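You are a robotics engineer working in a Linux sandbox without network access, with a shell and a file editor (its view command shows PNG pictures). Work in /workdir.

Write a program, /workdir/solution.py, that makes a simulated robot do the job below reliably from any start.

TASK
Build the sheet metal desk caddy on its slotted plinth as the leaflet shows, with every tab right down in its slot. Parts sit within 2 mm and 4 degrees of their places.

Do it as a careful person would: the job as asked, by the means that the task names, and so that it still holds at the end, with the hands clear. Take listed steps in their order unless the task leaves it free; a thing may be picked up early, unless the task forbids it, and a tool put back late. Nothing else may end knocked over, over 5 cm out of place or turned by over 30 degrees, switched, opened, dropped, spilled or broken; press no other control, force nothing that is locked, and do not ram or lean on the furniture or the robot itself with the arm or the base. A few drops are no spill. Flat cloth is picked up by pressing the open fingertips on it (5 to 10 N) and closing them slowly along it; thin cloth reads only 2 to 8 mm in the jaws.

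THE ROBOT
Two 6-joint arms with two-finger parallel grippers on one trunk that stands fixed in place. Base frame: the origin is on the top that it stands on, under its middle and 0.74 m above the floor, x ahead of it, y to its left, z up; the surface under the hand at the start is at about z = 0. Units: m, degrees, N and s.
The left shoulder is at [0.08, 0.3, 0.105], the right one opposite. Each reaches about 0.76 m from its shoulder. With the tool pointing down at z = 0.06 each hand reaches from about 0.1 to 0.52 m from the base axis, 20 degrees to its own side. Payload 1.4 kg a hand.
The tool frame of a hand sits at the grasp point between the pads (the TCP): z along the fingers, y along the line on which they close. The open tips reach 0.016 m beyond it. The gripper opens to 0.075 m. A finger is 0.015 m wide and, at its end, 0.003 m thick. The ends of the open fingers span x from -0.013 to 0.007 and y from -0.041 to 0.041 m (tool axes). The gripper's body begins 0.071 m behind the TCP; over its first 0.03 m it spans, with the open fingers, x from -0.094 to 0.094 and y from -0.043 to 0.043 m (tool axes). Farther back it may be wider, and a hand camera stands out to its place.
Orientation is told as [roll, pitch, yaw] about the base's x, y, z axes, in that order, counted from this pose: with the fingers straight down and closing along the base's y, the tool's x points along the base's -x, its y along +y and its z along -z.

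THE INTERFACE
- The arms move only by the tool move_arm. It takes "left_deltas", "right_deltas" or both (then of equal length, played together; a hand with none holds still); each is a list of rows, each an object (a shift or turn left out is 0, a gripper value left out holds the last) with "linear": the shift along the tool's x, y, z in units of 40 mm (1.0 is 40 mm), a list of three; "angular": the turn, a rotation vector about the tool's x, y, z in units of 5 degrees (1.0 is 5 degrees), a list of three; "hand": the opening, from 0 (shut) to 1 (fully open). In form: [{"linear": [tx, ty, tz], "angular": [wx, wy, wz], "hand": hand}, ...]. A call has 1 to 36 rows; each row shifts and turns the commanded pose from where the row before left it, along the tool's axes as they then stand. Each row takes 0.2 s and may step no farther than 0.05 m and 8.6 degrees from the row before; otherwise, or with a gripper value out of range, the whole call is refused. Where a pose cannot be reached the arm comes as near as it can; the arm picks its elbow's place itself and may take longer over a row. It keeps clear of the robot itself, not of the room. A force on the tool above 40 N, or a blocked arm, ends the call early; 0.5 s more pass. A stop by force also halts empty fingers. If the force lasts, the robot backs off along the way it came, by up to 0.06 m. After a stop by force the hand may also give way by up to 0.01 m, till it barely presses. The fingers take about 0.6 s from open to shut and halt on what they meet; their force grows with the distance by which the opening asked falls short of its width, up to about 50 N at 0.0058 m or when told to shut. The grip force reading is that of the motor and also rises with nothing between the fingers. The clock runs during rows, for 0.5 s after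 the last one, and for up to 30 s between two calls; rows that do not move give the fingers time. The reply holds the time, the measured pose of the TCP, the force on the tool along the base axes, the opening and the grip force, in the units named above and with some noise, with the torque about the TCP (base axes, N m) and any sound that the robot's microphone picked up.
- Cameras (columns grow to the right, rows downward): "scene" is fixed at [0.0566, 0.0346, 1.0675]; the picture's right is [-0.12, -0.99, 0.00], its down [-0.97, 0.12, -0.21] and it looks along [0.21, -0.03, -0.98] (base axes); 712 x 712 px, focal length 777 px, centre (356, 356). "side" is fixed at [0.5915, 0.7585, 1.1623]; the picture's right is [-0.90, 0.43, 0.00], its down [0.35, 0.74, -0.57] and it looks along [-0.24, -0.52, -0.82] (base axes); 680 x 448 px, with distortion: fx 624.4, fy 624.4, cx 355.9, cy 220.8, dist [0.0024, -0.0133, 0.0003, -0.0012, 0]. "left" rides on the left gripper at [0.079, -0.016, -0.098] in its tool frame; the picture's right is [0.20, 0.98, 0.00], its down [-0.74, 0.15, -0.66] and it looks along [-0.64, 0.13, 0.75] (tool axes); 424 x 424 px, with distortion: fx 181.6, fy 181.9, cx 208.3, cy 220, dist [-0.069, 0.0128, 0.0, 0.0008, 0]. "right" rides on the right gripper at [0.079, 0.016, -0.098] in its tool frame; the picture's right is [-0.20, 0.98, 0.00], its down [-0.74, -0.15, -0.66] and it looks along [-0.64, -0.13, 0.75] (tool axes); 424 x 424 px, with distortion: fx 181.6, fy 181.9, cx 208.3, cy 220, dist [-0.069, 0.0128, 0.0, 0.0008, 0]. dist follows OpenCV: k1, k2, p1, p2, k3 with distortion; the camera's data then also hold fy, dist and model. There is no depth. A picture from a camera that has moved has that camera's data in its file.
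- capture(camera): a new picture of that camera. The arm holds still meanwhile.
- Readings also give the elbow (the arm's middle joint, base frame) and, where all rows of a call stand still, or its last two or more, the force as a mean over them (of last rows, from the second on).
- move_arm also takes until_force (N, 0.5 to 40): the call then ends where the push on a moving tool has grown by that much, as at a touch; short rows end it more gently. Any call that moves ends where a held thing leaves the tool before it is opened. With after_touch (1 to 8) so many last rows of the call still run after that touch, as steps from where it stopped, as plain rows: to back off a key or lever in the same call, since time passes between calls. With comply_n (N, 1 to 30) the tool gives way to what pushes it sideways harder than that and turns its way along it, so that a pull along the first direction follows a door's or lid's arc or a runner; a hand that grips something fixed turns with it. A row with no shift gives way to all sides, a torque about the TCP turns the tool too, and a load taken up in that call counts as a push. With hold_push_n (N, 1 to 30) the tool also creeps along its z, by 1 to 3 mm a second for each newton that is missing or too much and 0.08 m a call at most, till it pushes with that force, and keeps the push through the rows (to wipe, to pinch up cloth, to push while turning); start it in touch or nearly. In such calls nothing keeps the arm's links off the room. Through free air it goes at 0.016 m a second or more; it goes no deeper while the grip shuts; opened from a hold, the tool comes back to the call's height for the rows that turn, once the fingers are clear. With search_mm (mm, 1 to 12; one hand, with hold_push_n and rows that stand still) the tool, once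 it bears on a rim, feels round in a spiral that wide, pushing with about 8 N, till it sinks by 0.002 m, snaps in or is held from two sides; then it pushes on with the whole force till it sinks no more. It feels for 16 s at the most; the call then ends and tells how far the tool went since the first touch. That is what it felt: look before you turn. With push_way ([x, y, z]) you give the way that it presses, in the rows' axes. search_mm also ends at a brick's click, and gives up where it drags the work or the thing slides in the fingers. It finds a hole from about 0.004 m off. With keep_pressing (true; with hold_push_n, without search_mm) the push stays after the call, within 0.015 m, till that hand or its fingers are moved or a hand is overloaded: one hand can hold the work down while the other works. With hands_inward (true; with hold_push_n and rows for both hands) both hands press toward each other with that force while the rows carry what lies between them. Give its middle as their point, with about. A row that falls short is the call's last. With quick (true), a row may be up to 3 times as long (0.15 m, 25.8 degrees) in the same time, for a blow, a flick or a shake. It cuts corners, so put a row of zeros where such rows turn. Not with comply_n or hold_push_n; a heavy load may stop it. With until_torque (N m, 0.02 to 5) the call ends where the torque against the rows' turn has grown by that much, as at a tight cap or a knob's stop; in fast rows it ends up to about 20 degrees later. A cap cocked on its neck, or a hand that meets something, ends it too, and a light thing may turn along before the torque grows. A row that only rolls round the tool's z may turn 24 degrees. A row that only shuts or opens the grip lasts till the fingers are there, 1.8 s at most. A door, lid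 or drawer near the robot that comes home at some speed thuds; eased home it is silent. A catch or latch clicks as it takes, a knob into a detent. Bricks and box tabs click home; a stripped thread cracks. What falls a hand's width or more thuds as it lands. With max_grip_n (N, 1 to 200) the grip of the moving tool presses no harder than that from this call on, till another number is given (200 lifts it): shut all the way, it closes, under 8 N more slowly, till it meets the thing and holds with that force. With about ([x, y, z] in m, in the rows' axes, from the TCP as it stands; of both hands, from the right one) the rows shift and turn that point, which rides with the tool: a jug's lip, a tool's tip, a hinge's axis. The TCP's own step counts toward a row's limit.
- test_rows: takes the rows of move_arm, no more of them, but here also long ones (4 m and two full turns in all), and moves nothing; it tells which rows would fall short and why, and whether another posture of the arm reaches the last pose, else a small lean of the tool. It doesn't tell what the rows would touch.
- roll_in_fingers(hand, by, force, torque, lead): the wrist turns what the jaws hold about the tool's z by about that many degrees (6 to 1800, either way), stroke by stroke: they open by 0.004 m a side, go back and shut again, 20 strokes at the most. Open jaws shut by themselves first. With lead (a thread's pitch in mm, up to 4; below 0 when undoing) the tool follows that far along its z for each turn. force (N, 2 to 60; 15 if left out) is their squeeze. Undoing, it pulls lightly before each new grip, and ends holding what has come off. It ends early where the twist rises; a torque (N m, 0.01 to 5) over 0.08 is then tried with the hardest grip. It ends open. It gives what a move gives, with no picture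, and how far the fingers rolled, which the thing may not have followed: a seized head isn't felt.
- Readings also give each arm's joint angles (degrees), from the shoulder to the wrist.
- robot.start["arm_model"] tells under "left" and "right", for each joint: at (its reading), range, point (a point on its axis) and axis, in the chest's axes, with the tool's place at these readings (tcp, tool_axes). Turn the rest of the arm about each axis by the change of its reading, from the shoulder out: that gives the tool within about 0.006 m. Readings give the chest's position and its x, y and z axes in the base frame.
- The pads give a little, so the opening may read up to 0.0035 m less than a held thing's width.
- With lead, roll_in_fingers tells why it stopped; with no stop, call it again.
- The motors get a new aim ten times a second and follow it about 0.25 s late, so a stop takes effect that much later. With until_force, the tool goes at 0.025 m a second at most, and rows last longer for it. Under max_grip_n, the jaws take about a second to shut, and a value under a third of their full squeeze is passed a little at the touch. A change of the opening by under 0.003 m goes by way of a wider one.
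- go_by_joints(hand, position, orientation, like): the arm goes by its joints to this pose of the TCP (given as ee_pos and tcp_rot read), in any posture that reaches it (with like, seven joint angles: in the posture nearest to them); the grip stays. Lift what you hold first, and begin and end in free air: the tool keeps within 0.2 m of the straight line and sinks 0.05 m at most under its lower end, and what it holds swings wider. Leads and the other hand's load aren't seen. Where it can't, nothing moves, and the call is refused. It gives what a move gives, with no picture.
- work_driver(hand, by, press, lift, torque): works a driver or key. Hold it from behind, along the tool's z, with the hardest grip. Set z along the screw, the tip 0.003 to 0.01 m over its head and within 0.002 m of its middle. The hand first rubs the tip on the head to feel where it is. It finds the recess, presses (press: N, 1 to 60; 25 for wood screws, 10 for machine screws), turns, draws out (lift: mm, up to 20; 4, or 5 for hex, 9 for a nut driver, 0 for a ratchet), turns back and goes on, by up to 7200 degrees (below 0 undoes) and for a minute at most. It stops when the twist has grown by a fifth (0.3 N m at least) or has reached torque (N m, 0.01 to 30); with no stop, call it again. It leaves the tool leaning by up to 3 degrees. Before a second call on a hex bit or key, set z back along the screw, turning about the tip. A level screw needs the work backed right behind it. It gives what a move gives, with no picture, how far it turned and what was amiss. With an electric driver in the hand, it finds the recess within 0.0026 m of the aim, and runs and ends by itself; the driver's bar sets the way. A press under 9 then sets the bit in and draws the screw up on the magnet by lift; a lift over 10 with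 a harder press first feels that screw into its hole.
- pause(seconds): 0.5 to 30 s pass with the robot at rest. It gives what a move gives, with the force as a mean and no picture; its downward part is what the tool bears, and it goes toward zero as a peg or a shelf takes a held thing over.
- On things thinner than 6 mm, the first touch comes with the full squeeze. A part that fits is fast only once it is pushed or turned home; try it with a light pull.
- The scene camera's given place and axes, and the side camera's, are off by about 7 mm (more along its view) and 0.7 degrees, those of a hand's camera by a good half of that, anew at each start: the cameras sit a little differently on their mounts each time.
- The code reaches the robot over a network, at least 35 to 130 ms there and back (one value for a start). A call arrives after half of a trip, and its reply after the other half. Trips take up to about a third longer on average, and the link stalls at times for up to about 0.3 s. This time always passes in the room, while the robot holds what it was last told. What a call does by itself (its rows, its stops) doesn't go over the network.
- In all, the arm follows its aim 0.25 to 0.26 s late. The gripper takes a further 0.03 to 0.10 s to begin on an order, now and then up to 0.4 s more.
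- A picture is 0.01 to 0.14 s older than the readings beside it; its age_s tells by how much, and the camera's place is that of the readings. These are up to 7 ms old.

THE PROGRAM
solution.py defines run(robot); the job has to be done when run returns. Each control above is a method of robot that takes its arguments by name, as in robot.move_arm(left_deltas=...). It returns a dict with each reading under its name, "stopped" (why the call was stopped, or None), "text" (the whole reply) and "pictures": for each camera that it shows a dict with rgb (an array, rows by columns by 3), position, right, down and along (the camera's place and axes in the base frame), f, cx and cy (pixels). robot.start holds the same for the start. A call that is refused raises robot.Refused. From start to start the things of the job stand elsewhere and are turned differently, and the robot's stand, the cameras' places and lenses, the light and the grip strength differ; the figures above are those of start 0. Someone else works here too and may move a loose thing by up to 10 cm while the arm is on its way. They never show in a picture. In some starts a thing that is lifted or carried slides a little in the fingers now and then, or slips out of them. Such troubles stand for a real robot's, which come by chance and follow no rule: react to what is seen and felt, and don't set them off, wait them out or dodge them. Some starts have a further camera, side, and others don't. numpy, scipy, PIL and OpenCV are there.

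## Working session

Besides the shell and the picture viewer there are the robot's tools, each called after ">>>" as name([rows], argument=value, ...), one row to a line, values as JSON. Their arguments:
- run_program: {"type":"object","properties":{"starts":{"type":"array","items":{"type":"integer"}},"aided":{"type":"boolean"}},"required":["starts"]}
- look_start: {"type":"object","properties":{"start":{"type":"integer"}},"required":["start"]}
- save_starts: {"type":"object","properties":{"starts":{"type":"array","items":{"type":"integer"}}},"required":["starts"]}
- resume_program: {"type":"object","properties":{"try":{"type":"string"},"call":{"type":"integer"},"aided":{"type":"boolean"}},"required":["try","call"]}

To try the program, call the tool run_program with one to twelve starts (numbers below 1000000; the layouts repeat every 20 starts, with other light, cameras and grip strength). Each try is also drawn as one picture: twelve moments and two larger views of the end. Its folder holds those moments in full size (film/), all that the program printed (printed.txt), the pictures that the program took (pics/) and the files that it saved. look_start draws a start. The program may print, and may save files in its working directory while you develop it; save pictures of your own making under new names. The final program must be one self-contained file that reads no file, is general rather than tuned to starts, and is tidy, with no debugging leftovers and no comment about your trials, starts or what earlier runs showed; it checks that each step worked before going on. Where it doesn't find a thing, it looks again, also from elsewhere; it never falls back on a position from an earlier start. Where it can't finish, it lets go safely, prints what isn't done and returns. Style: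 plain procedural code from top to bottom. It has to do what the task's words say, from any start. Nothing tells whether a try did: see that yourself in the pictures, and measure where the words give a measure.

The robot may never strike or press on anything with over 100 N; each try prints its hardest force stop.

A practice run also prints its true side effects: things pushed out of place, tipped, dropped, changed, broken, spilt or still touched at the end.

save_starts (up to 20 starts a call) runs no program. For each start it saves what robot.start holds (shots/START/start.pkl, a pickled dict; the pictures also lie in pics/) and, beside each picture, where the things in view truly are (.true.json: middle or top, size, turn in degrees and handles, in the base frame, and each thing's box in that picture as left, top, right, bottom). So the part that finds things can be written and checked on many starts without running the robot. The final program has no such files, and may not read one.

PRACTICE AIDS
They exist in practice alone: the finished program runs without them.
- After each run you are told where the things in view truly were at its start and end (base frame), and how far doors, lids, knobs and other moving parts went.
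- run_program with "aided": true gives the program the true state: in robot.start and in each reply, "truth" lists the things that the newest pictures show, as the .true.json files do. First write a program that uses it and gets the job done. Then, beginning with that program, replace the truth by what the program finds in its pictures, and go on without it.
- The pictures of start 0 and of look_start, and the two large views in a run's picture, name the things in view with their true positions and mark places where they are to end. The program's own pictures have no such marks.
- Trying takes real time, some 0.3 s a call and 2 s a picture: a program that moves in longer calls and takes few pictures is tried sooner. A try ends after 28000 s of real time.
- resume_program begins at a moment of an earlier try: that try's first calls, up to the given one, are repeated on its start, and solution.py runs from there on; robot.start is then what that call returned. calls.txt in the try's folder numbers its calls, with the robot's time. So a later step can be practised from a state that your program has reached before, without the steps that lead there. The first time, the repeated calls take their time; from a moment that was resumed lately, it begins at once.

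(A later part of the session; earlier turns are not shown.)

View /workdir/v/a.png

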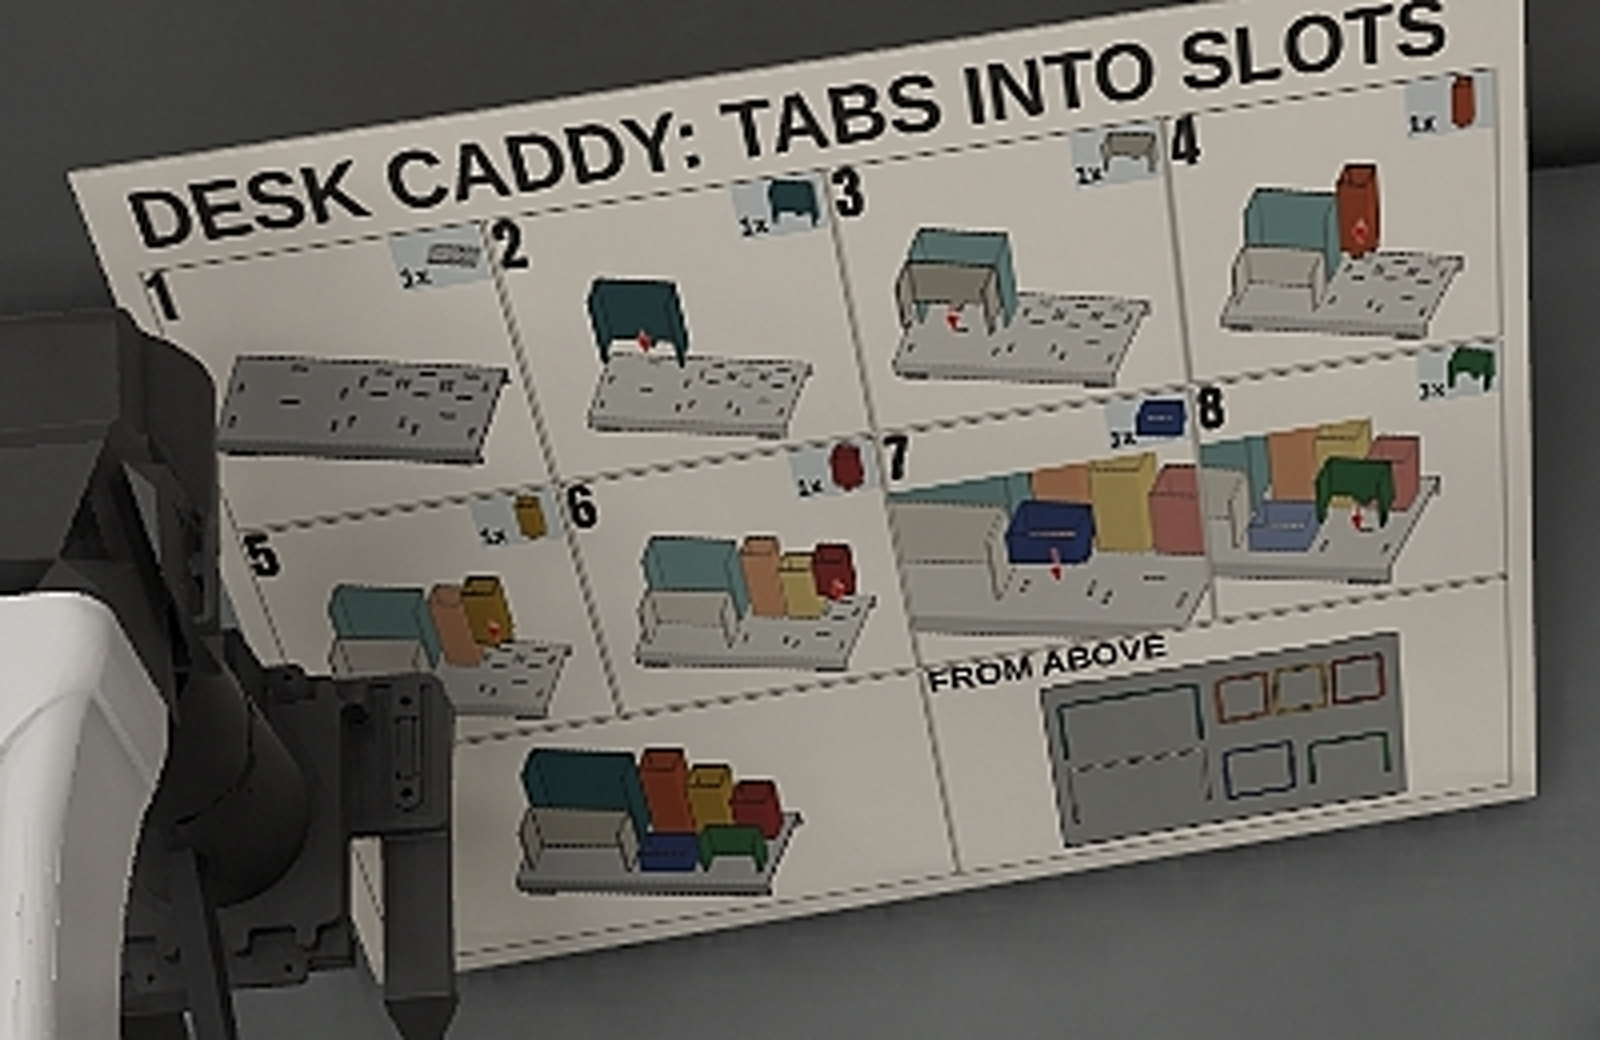

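View /workdir/v/b.png

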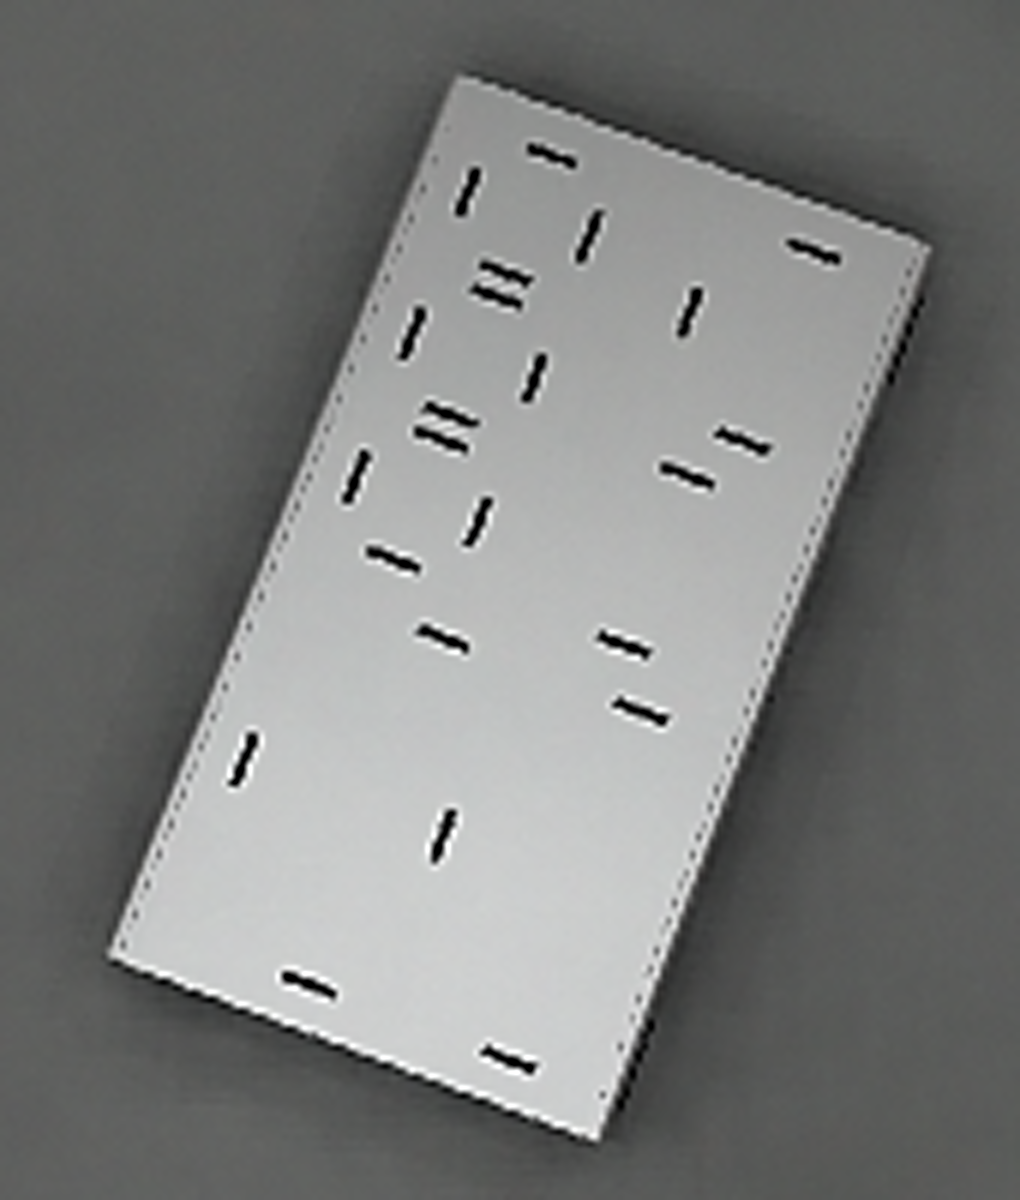

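View /workdir/v/m0.png

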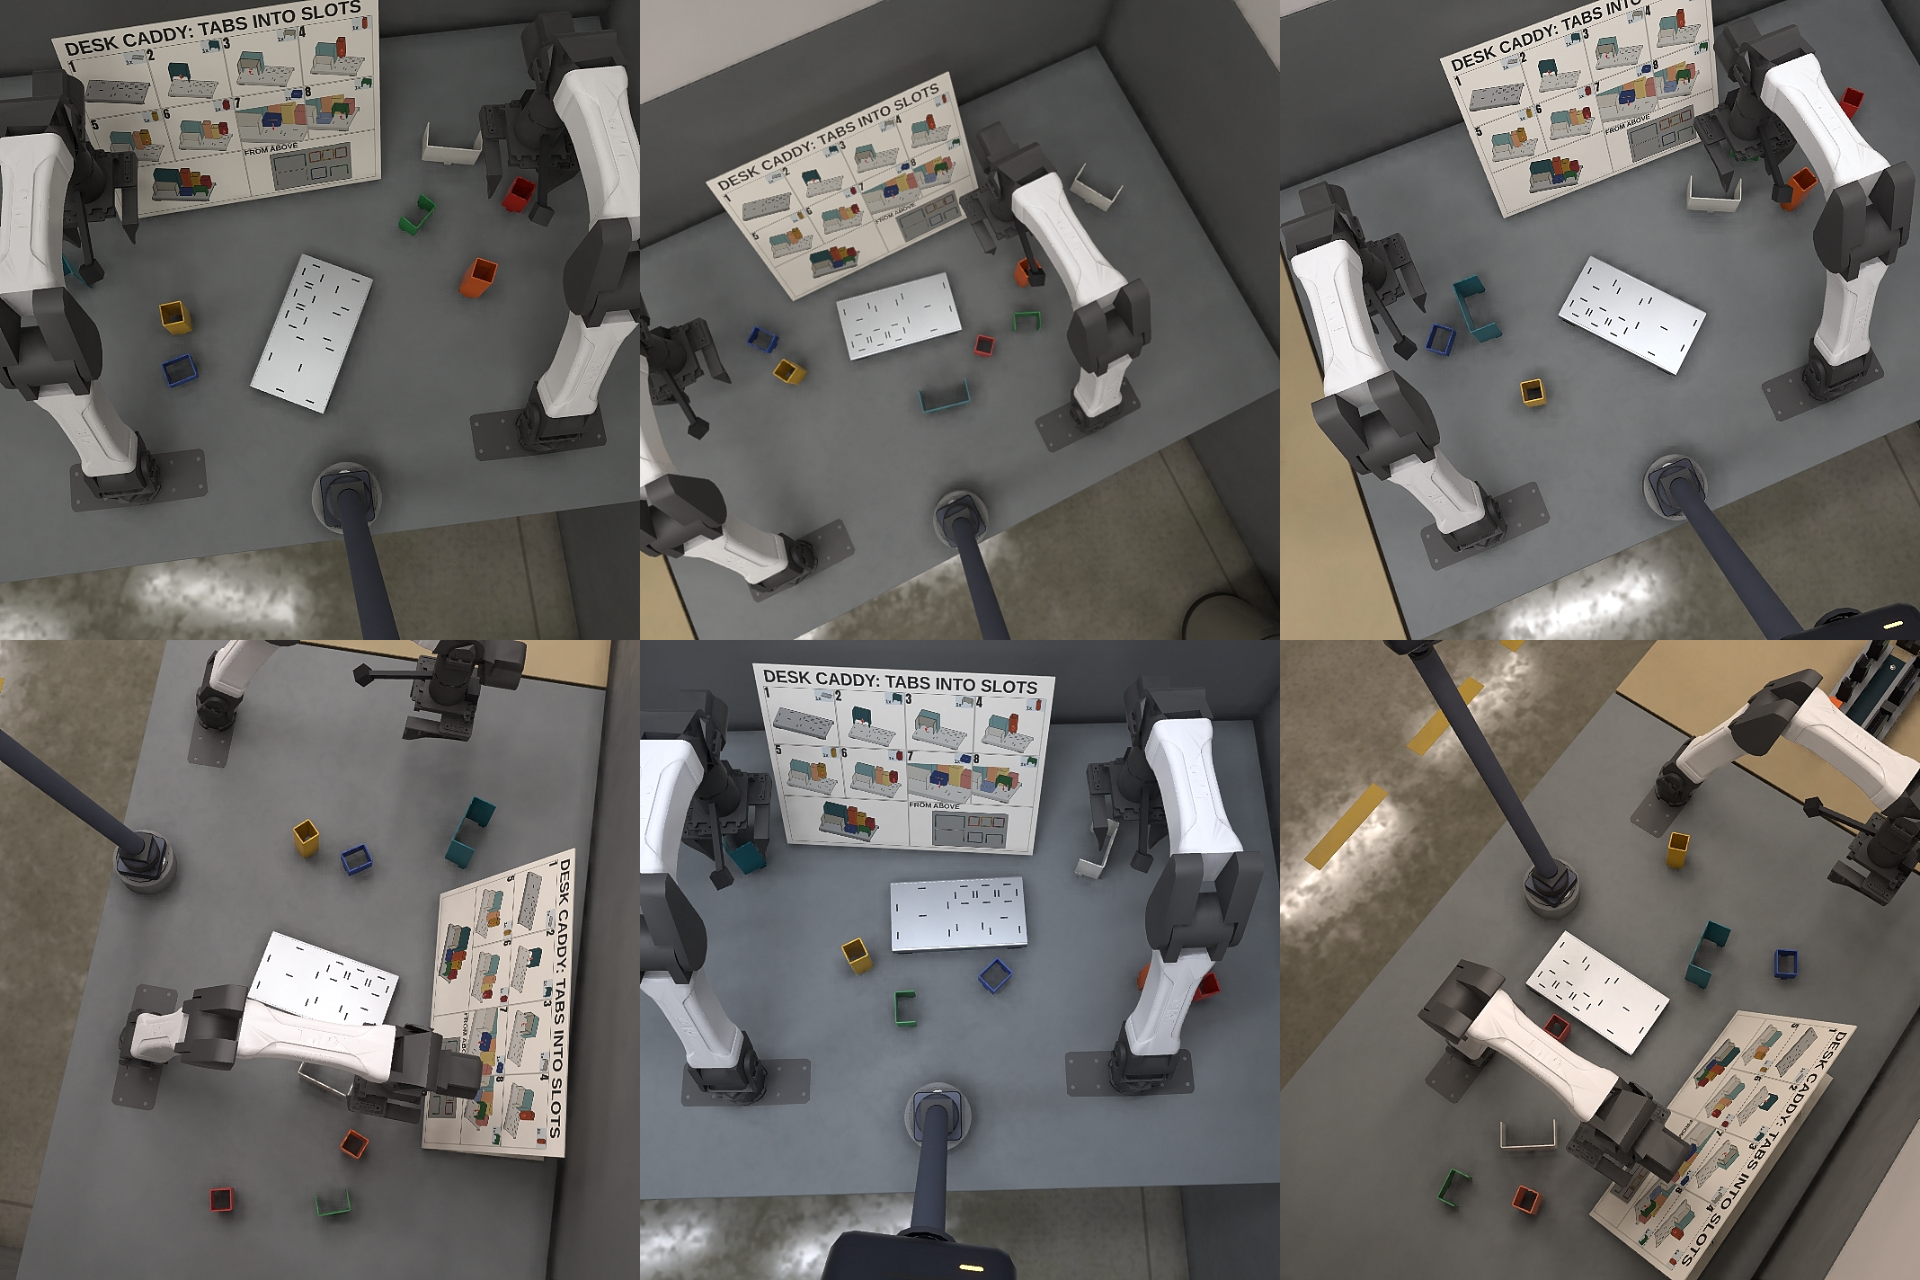

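View /workdir/v/m6.png

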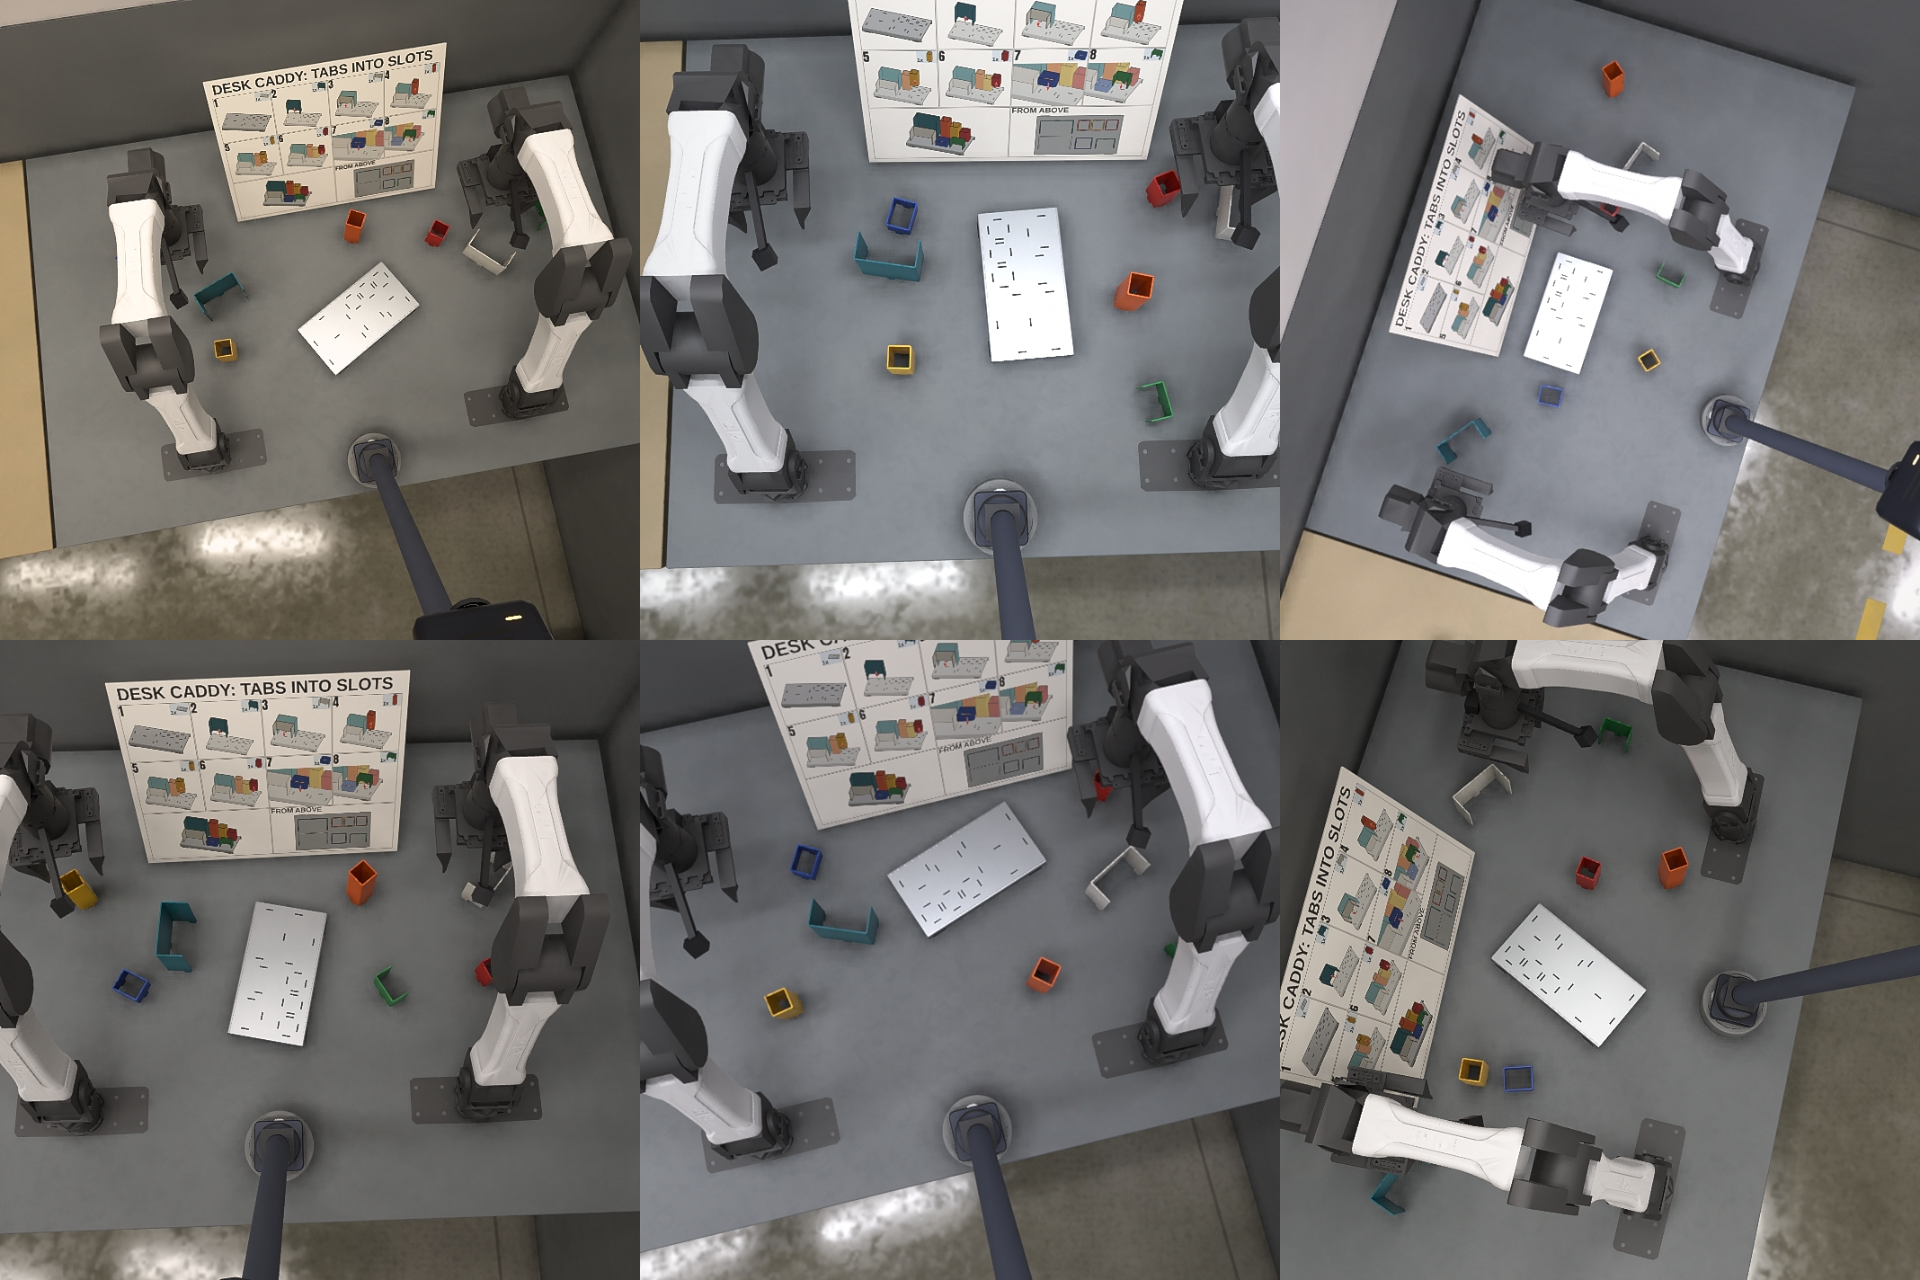

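View /workdir/v/m12.png

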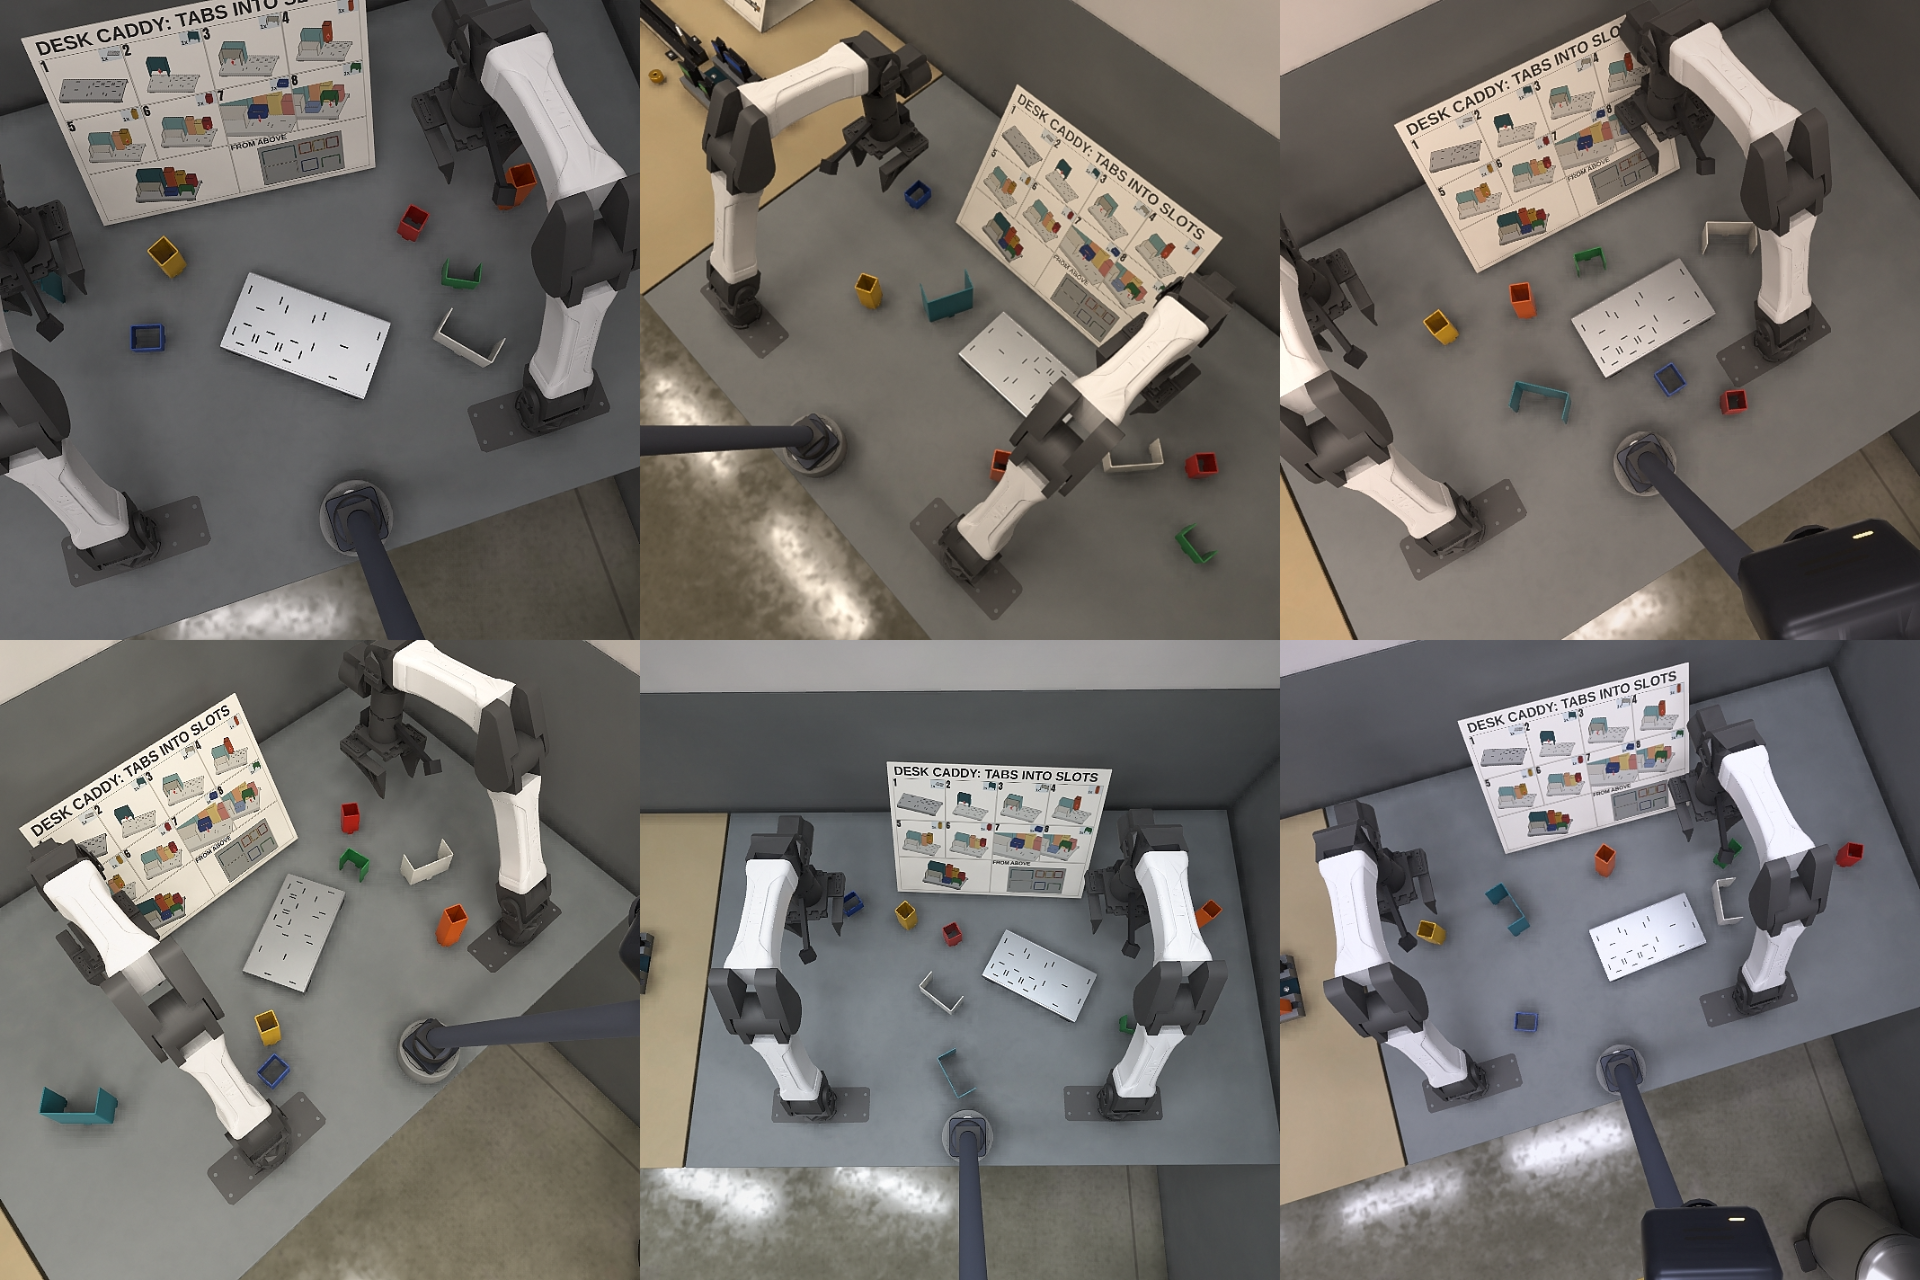

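```bash
cd /workdir; cat > dev/kin0.py <<'E'
import pickle,numpy as np
from scipy.spatial.transform import Rotation as Ro
np.set_printoptions(precision=4,suppress=True,linewidth=150)
for s in (0,5,11):
  d=pickle.load(open(f'shots/{s}/start.pkl','rb'))
  for side in ('left','right'):
    m=d['arm_model'][side]
    q0=np.radians(m['at']);P=np.array(m['point']);A=np.array(m['axis'])
    q=np.radians([0,0,0,90,0,90,0])
    R=np.eye(3);t=np.zeros(3);pts=[];ax=[]
    for i in range(7):
        pts.append(R@P[i]+t);ax.append(R@A[i])
        if i==2: continue
        Ri=Ro.from_rotvec(A[i]/np.linalg.norm(A[i])*(q[i]-q0[i])).as_matrix()
        t=t+R@(P[i]-Ri@P[i]);R=R@Ri
    print(s,side,'tcp',R@np.array(m['tcp'])+t)
    if s==0: print(np.hstack([pts,ax]));print(R@np.array(m['tool_axes']).T)
E
python3 dev/kin0.py
cat > dev/rect.py <<'E'
import pickle,json,numpy as np,cv2
acc=[]
S=5
for s in [0,1,2,4,6,7,9,10,11,12,14,15,18,19]:
    d=pickle.load(open(f'shots/{s}/start.pkl','rb'));c=d['pictures']['scene']
    t=[x for x in json.load(open(f'shots/{s}/pics/000_scene.true.json'))['things'] if x['name']=='slotted plinth'][0]
    a=np.radians(t['yaw']);R=np.array([[np.cos(a),-np.sin(a)],[np.sin(a),np.cos(a)]])
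    u,v=np.meshgrid((np.arange(260*S)+.5)/S-130,80-(np.arange(160*S)+.5)/S)
    xy=np.stack([u,v],-1)/1000@R.T+t['centre'][:2]
    P=np.dstack([xy,np.full(u.shape,.018)])-c['position']
    z=P@c['along'];px=c['cx']+c['f']*(P@c['right'])/z;py=c['cy']+c['f']*(P@c['down'])/z
    g=cv2.cvtColor(c['rgb'],cv2.COLOR_RGB2GRAY).astype(np.float32)
    r=cv2.remap(g,px.astype(np.float32),py.astype(np.float32),cv2.INTER_CUBIC)
    r/=np.median(r[300:500,400:900])
    if acc:
        W=np.eye(3,dtype=np.float32)
        sh,_=cv2.phaseCorrelate(acc[0],r);W[0,2],W[1,2]=sh
        m=np.zeros(r.shape,np.uint8);m[40:-40,40:-40]=1
        try:
            cc,W=cv2.findTransformECC(acc[0],r,W,cv2.MOTION_HOMOGRAPHY,(3,100,1e-6),m,5)
        except Exception as e: print(s,'fail');continue
        print(s,round(cc,3),np.round(np.array(sh)/S,1))
        r=cv2.warpPerspective(r,W,r.shape[::-1],flags=cv2.INTER_CUBIC|cv2.WARP_INVERSE_MAP)
    acc.append(r)
m=np.mean(acc,0);np.save('dev/plinth_mean.npy',m)
cv2.imwrite('v/a.png',np.clip(m*200,0,255).astype(np.uint8))
E
python3 dev/rect.py
```

```text
0 left tcp [0.5653 0.2999 0.28  ]
[[ 0.06    0.3    -0.0409  0.      0.     -1.    ]
 [ 0.08    0.2999  0.      0.0001  1.      0.    ]
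 [ 0.08    0.2999  0.      0.      0.      0.    ]
 [ 0.08    0.2999  0.264   0.0001  1.     -0.    ]
 [ 0.325   0.3     0.324   0.0001  1.     -0.    ]
 [ 0.399   0.3     0.3635 -0.0001 -0.      1.    ]
 [ 0.4343  0.2999  0.324  -1.      0.0002  0.    ]]
[[-0.      0.0002  1.    ]
 [-0.0001  1.     -0.0002]
 [-1.     -0.0002 -0.    ]]
0 right tcp [ 0.5653 -0.3     0.2799]
[[ 0.06   -0.3    -0.0409  0.      0.      1.    ]
 [ 0.08   -0.2999 -0.      0.0001  1.      0.    ]
 [ 0.08   -0.2999  0.      0.      0.      0.    ]
 [ 0.08   -0.3     0.2641  0.0001  1.     -0.    ]
 [ 0.325  -0.3     0.324   0.0001  1.     -0.    ]
 [ 0.399  -0.3     0.3635 -0.0002 -0.     -1.    ]
 [ 0.4343 -0.3     0.324   1.     -0.0001 -0.0003]]
[[-0.0002  0.      1.    ]
 [-0.0001  1.     -0.0001]
 [-1.     -0.0001 -0.0003]]
5 left tcp [0.5652 0.3    0.2801]
5 right tcp [ 0.5653 -0.3     0.28  ]
11 left tcp [0.5653 0.3001 0.2799]
11 right tcp [ 0.5652 -0.3     0.28  ]
1 0.827 [0.1 2.6]
2 0.926 [-20.9  31.6]
4 0.901 [-17.6   9.4]
6 0.815 [4.5 0. ]
7 0.954 [-20.6  21.6]
9 0.689 [ 0.1 18.6]
10 0.483 [0.1 0. ]
11 0.982 [ 5.8 -8.4]
12 0.936 [-6.6 -0. ]
14 0.678 [-24.6   6.8]
15 fail
18 0.535 [-9.5 -1.3]
19 0.635 [-0.2  0. ]
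```

View /workdir/v/a.png

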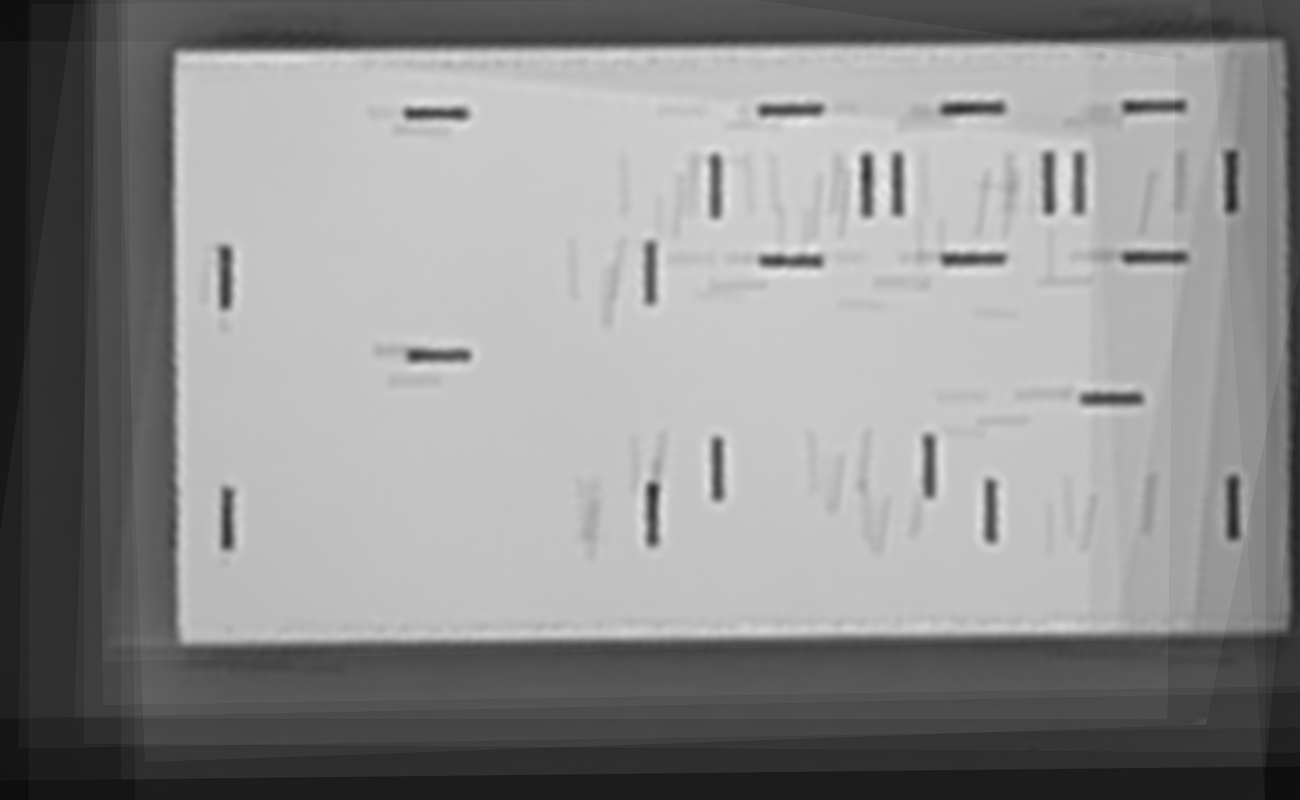

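```bash
cd /workdir; cat > dev/lib0.py <<'E'
import numpy as np, pickle, time, os
from scipy.spatial.transform import Rotation as Ro
np.set_printoptions(precision=4,suppress=True,linewidth=170)
R0=np.diag([-1.,1,-1])
def rpy(r): return Ro.from_euler('xyz',r,degrees=True).as_matrix()@R0
def torpy(R): return Ro.from_matrix(R@R0.T).as_euler('xyz',degrees=True)
def mk(R,p):
    T=np.eye(4);T[:3,:3]=R;T[:3,3]=p;return T
def pose(r,s): return mk(rpy(r[s+'_tcp_rot']),r[s+'_ee_pos'])
def rot(v): return Ro.from_rotvec(v).as_matrix()
def rv(R): return Ro.from_matrix(R).as_rotvec()
class Log:
    def __init__(s,robot): s.r=robot;s.L=[('start',{},robot.start)];s.start=robot.start;s.Refused=robot.Refused
    def __getattr__(s,n):
        f=getattr(s.r,n)
        def g(**k):
            t=time.time();o=f(**k);s.L.append((n,k,o));s.dt=time.time()-t;return o
        return g
    def save(s): pickle.dump(s.L,open('log.pkl','wb'))
def rows_to(A,B,hand=None,step=.03,ang=6,n=None):
    d=B[:3,3]-A[:3,3];w=rv(A[:3,:3].T@B[:3,:3])
    n=n or max(1,int(np.ceil(max(np.linalg.norm(d)/step,np.degrees(np.linalg.norm(w))/ang))))
    out=[]
    for i in range(n):
        R=A[:3,:3]@rot(w*i/n)
        r={'linear':[float(x) for x in R.T@d/n/.04],'angular':[float(x) for x in np.degrees(w)/n/5]}
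        if hand is not None: r['hand']=hand
        out.append(r)
    return out
def show(r,s,C=None,tag=''):
    T=pose(r,s)
    e='' if C is None else ' err %s %s'%(np.round((T[:3,3]-C[:3,3])*1000,1),np.round(np.degrees(rv(T[:3,:3]@C[:3,:3].T)),1))
    print(tag,'t',r['clock'],s,r[s+'_ee_pos'],r[s+'_tcp_rot'],e,'F',r[s+'_ft_force'],'w',r[s+'_grip_width'],r[s+'_grip_force'],'q',r[s+'_joint angles'],r['stopped'])
E
cat > solution.py <<'E'
import sys,os
sys.path.insert(0,'/workdir/dev')
print(os.getcwd(),os.listdir('.'))
from lib0 import *
def run(robot):
    R=Log(robot)
    print(robot.start.get('truth'))
    C={s:pose(robot.start,s) for s in('left','right')}
    def go(s,p,o,hand=None,cap=False,**k):
        B=mk(rpy(o),p);rows=rows_to(C[s],B,hand)
        while rows:
            r=R.move_arm(**{s+'_deltas':rows[:36]},**k);rows=rows[36:]
        C[s]=B;show(r,s,B,'%.1f'%R.dt)
        if cap: c=R.capture(camera=s);print('cap',R.dt,c['clock'],list(c.get('pictures',{})))
        return r
    r=R.move_arm(left_deltas=[{}]);print(r['text'],list(r),list(r.get('pictures',{})),R.dt)
    r=R.test_rows(left_deltas=[{'linear':[-8,0,0]}]);print(r)
    go('left',[.39,.3,.17],[0,0,0])
    go('left',[.30,.3,.17],[0,0,0],cap=True)
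    go('left',[.28,.05,.16],[0,0,-30],cap=True)
    go('left',[.30,.0,.08],[0,0,-28],cap=True)
    go('left',[.27,.02,.05],[0,0,-28],cap=True)
    for i in range(3): go('left',[.27+.001*(i+1),.02,.05],[0,0,-28])
    for i in range(6): go('left',[.273-.001*(i+1),.02,.05],[0,0,-28])
    for i in range(4): go('left',[.267,.02+.001*(i+1),.05],[0,0,-28])
    for i in range(4): go('left',[.267,.024,.05+.001*(i+1)],[0,0,-28])
    go('left',[.33,-.02,.05],[0,0,-28],cap=True)
    go('left',[.33,-.02,.05],[0,0,-28],hand=0,cap=True)
    go('left',[.33,-.02,.05],[0,0,-28],hand=0.42,cap=True)
    c=R.capture(camera='scene');print(R.dt)
    go('left',[.33,-.02,.16],[0,0,-28],hand=1)
    go('left',[.38,.1,.16],[0,-45,0],hand=1,cap=True)
    go('left',[.33,.2,.16],[0,0,0],hand=1,cap=True)
    go('left',[.345,.385,.14],[0,0,25],hand=1,cap=True)
    go('right',[.4,-.3,.16],[0,0,0],cap=True)
    go('right',[.41,-.17,.09],[0,0,43],cap=True)
    go('right',[.41,-.17,.06],[0,0,43],cap=True)
    R.save()
E
```

```text
(no output)
```

>>> run_program(starts=[0], aided=true)

```text
start 0: the program crashed; ended at 3 s after 5 calls; force stops 0; side effects: none; picture: runs/002_start0/film.png
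truly, at the start (base frame, m): slotted plinth middle [0.247, 0.019, 0.009], turned -28.0 degrees; tall letter pocket middle [0.359, 0.397, 0.047], turned -65.0 degrees; note pocket middle [0.519, -0.236, 0.029], turned 78.0 degrees; tall pen tube middle [0.291, -0.234, 0.049], turned 64.0 degrees; middle pen tube middle [0.287, 0.218, 0.039], turned -174.0 degrees; short pen tube middle [0.422, -0.326, 0.029], turned -33.0 degrees; clip well middle [0.212, 0.222, 0.016], turned -75.0 degrees; ticket pocket middle [0.41, -0.165, 0.023], turned 133.0 degrees; leaflet middle [0.57, 0.094, 0.133], turned -87.0 degrees
truly, at the end (base frame, m): slotted plinth middle [0.247, 0.019, 0.009], turned -28.0 degrees; tall letter pocket middle [0.359, 0.397, 0.047], turned -65.0 degrees; note pocket middle [0.519, -0.236, 0.029], turned 78.0 degrees; tall pen tube middle [0.291, -0.234, 0.049], turned 64.0 degrees; middle pen tube middle [0.287, 0.218, 0.039], turned -174.0 degrees; short pen tube middle [0.422, -0.326, 0.029], turned -33.0 degrees; clip well middle [0.212, 0.222, 0.016], turned -75.0 degrees; ticket pocket middle [0.41, -0.165, 0.023], turned 133.0 degrees; leaflet middle [0.57, 0.094, 0.133], turned -87.0 degrees
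0.0 degrees; no clear posture reaches the last pose from here)', 'left hand would fall short': 'row 1 (row 1: joint 4 at its end (1 is at the shoulder); short by 0.264 m and 0.0 degrees; no clear posture reaches the last pose from here)', 'truth': [{'name': 'slotted plinth', 'centre': [0.247, 0.019, 0.009], 'size': [0.22, 0.122, 0.018], 'yaw': -28.0, 'tilt': 0, 'foot_top_z': [0.0, 0.018]}, {'name': 'tall letter pocket', 'centre': [0.359, 0.397, 0.047], 'size': [0.086, 0.041, 0.093], 'yaw': -65.0, 'tilt': 0, 'foot_top_z': [0.0, 0.093]}, {'name': 'note pocket', 'centre': [0.519, -0.236, 0.029], 'size': [0.086, 0.041, 0.058], 'yaw': 78.0, 'tilt': 0, 'foot_top_z': [0.0, 0.058]}, {'name': 'tall pen tube', 'centre': [0.291, -0.234, 0.049], 'size': [0.032, 0.032, 0.098], 'yaw': 64.0, 'tilt': 0, 'foot_top_z': [0.0, 0.098]}, {'name': 'middle pen tube', 'centre': [0.287, 0.218, 0.039], 'size': [0.032, 0.032, 0.078], 'yaw': -174.0, 'tilt': 0, 'foot_top_z': [0.0, 0.078]}, {'name': 'short pen tube', 'centre': [0.422, -0.326, 0.029], 'size': [0.032, 0.032, 0.058], 'yaw': -33.0, 'tilt': 0, 'foot_top_z': [0.0, 0.058]}, {'name': 'clip well', 'centre': [0.212, 0.222, 0.016], 'size': [0.044, 0.036, 0.032], 'yaw': -75.0, 'tilt': 0, 'foot_top_z': [0.0, 0.032]}, {'name': 'ticket pocket', 'centre': [0.41, -0.165, 0.023], 'size': [0.05, 0.031, 0.046], 'yaw': 133.0, 'tilt': 0, 'foot_top_z': [0.0, 0.046]}, {'name': 'leaflet', 'centre': [0.57, 0.094, 0.133], 'size': [0.42, 0.193, 0.265], 'yaw': -87.0, 'tilt': 0, 'foot_top_z': [0.0, 0.265]}], 'pictures': {}}
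0.8 t 1.9 left [0.3914, 0.2973, 0.1525] [-0.1, 0.4, 0.0]  err [  1.4  -2.7 -17.5] [-0.1  0.4  0. ] F [-0.6, -0.6, -0.7] w 0.0746 0.0 q [0.3, 24.5, 0.0, 68.5, 87.4, 89.9, 0.4] None
1.0 t 3.3 left [0.301, 0.2988, 0.1554] [-0.1, 0.2, 0.0]  err [  1.   -1.2 -14.6] [-0.1  0.2  0. ] F [2.2, -0.6, 1.4] w 0.0746 0.1 q [0.2, 3.3, 0.0, 94.4, 82.6, 89.9, 0.2] None
Traceback (most recent call last):
  File "solution.py", line 19, in run
    go('left',[.30,.3,.17],[0,0,0],cap=True)
    ~~^^^^^^^^^^^^^^^^^^^^^^^^^^^^^^^^^^^^^^
  File "solution.py", line 14, in go
    if cap: c=R.capture(camera=s);print('cap',R.dt,c['clock'],list(c.get('pictures',{})))
                                                   ~^^^^^^^^^
KeyError: 'clock'
```

```bash
cd /workdir; ls -R runs | head -40; cut -c1-700 runs/002_start0/printed.txt | head -40; cat runs/002_start0/calls.txt | cut -c1-300
```

```text
runs:
002_start0

runs/002_start0:
calls.txt
film
film.png
pics
printed.txt
solution.py

runs/002_start0/film:
00_0s.png
01_0s.png
02_0s.png
03_0s.png
04_0s.png
05_0s.png
06_3s.png
07_3s.png
08_3s.png
09_3s.png
10_3s.png
11_3s.png

runs/002_start0/pics:
000_left.json
000_left.png
000_right.json
000_right.png
000_scene.json
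000_scene.png
000_side.json
000_side.png
005_left.json
005_left.png
/workdir/runs/002_start0 ['.link', 'solution.py', 'printed.txt', 'pics']
[{'name': 'slotted plinth', 'centre': [0.247, 0.019, 0.009], 'size': [0.22, 0.122, 0.018], 'yaw': -28.0, 'tilt': 0, 'foot_top_z': [0.0, 0.018]}, {'name': 'tall letter pocket', 'centre': [0.359, 0.397, 0.047], 'size': [0.086, 0.041, 0.093], 'yaw': -65.0, 'tilt': 0, 'foot_top_z': [0.0, 0.093]}, {'name': 'note pocket', 'centre': [0.519, -0.236, 0.029], 'size': [0.086, 0.041, 0.058], 'yaw': 78.0, 'tilt': 0, 'foot_top_z': [0.0, 0.058]}, {'name': 'tall pen tube', 'centre': [0.291, -0.234, 0.049], 'size': [0.032, 0.032, 0.098], 'yaw': 64.0, 'tilt': 0, 'foot_top_z': [0.0, 0.098]}, {'name': 'middle pen tube', 'centre': [0.287, 0.218, 0.039], 'size': [0.032, 0.032, 0.078], 'yaw': -174.0, 'tilt': 0, 'f
clock: 0.8
left_ee_pos: [0.3969, 0.296, 0.1176]
left_tcp_rot: [-0.3, 0.7, 0.0]
left_ft_force: [-0.5, -0.2, 0.2]
left_mean force: [-0.02, 0.12, -0.2]
left_moment: [-0.02, 0.02, 0.02]
left_grip_width: 0.0746
left_grip_force: 0.0
left_joint angles: [0.4, 25.1, 0.0, 75.7, 79.9, 89.7, 0.4]
left_elbow: [0.1911, 0.3004, 0.3421]
right_ee_pos: [0.3977, -0.2968, 0.122]
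right_tcp_rot: [0.3, 1.3, 0.6]
right_ft_force: [-0.2, 0.1, 0.9]
right_mean force: [0.2, -0.14, -0.07]
right_moment: [0.01, 0.01, 0.03]
right_grip_width: 0.075
right_grip_force: 0.0
right_joint angles: [0.4, 25.9, 0.0, 73.6, 81.8, 89.7, -0.2]
right_elbow: [0.1964, -0.2993, 0.3423]
left joints allow a turn about the tool's z of: [120.0, -120.0]
chest position: [-0.0002, 0.0002, 0.1049]
chest axes: [[1.0, 0.0, 0.0], [0.0, 1.0, 0.0], [0.0, 0.0, 1.0]] ['stopped', 'text', 'clock', 'left_ee_pos', 'left_tcp_rot', 'left_ft_force', 'left_mean force', 'left_moment', 'left_grip_width', 'left_grip_force', 'left_joint angles', 'left_elbow', 'right_ee_pos', 'right_tcp_rot', 'right_ft_force', 'right_mean force', 'right_moment', 'right_grip_width', 'right_grip_force', 'right_joint angles', 'right_elbow', "left joints allow a turn about the tool's z of", 'chest position', 'chest axes', 'truth', 'pictures'] [] 0.6530442237854004
{'stopped': None, 'text': 'left hand would fall short: row 1 (row 1: joint 4 at its end (1 is at the shoulder); short by 0.264 m and 0.0 degrees; no clear posture reaches the last pose from here)', 'left hand would fall short': 'row 1 (row 1: joint 4 at its end (1 is at the shoulder); short by 0.264 m and 0.0 degrees; no clear posture reaches the last pose from here)', 'truth': [{'name': 'slotted plinth', 'centre': [0.247, 0.019, 0.009], 'size': [0.22, 0.122, 0.018], 'yaw': -28.0, 'tilt': 0, 'foot_top_z': [0.0, 0.018]}, {'name': 'tall letter pocket', 'centre': [0.359, 0.397, 0.047], 'size': [0.086, 0.041, 0.093], 'yaw': -65.0, 'tilt': 0, 'foot_top_z': [0.0, 0.093]}, {'name': 'note pocket', '
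0.8 t 1.9 left [0.3914, 0.2973, 0.1525] [-0.1, 0.4, 0.0]  err [  1.4  -2.7 -17.5] [-0.1  0.4  0. ] F [-0.6, -0.6, -0.7] w 0.0746 0.0 q [0.3, 24.5, 0.0, 68.5, 87.4, 89.9, 0.4] None
1.0 t 3.3 left [0.301, 0.2988, 0.1554] [-0.1, 0.2, 0.0]  err [  1.   -1.2 -14.6] [-0.1  0.2  0. ] F [2.2, -0.6, 1.4] w 0.0746 0.1 q [0.2, 3.3, 0.0, 94.4, 82.6, 89.9, 0.2] None
Traceback (most recent call last):
  File "solution.py", line 19, in run
    go('left',[.30,.3,.17],[0,0,0],cap=True)
    ~~^^^^^^^^^^^^^^^^^^^^^^^^^^^^^^^^^^^^^^
  File "solution.py", line 14, in go
    if cap: c=R.capture(camera=s);print('cap',R.dt,c['clock'],list(c.get('pictures',{})))
                                                   ~^^^^^^^^^
KeyError: 'clock'
1 0.8 s move_arm
2 0.9 s test_rows
3 1.9 s move_arm
4 3.3 s move_arm
5 3.4 s capture
```

```bash
cd /workdir; python3 - <<'E'
s=open('solution.py').read()
s=s.replace("print('cap',R.dt,c['clock'],list(c.get('pictures',{})))","print('cap %.1f'%R.dt,len(R.L)-1)").replace("    print(robot.start.get('truth'))\n","")
s=s.replace("    r=R.move_arm(left_deltas=[{}]);print(r['text'],list(r),list(r.get('pictures',{})),R.dt)\n    r=R.test_rows(left_deltas=[{'linear':[-8,0,0]}]);print(r)\n","")
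s=s.replace("c=R.capture(camera='scene');print(R.dt)","c=R.capture(camera='scene');print(R.dt,list(c),c['text'])")
s=s.replace("[.27,.02,.05]","[.27,.02,.06]").replace(",.05]",",.06]").replace(".05+.001",".06+.001")
open('solution.py','w').write(s)
E
```

```text
(no output)
```

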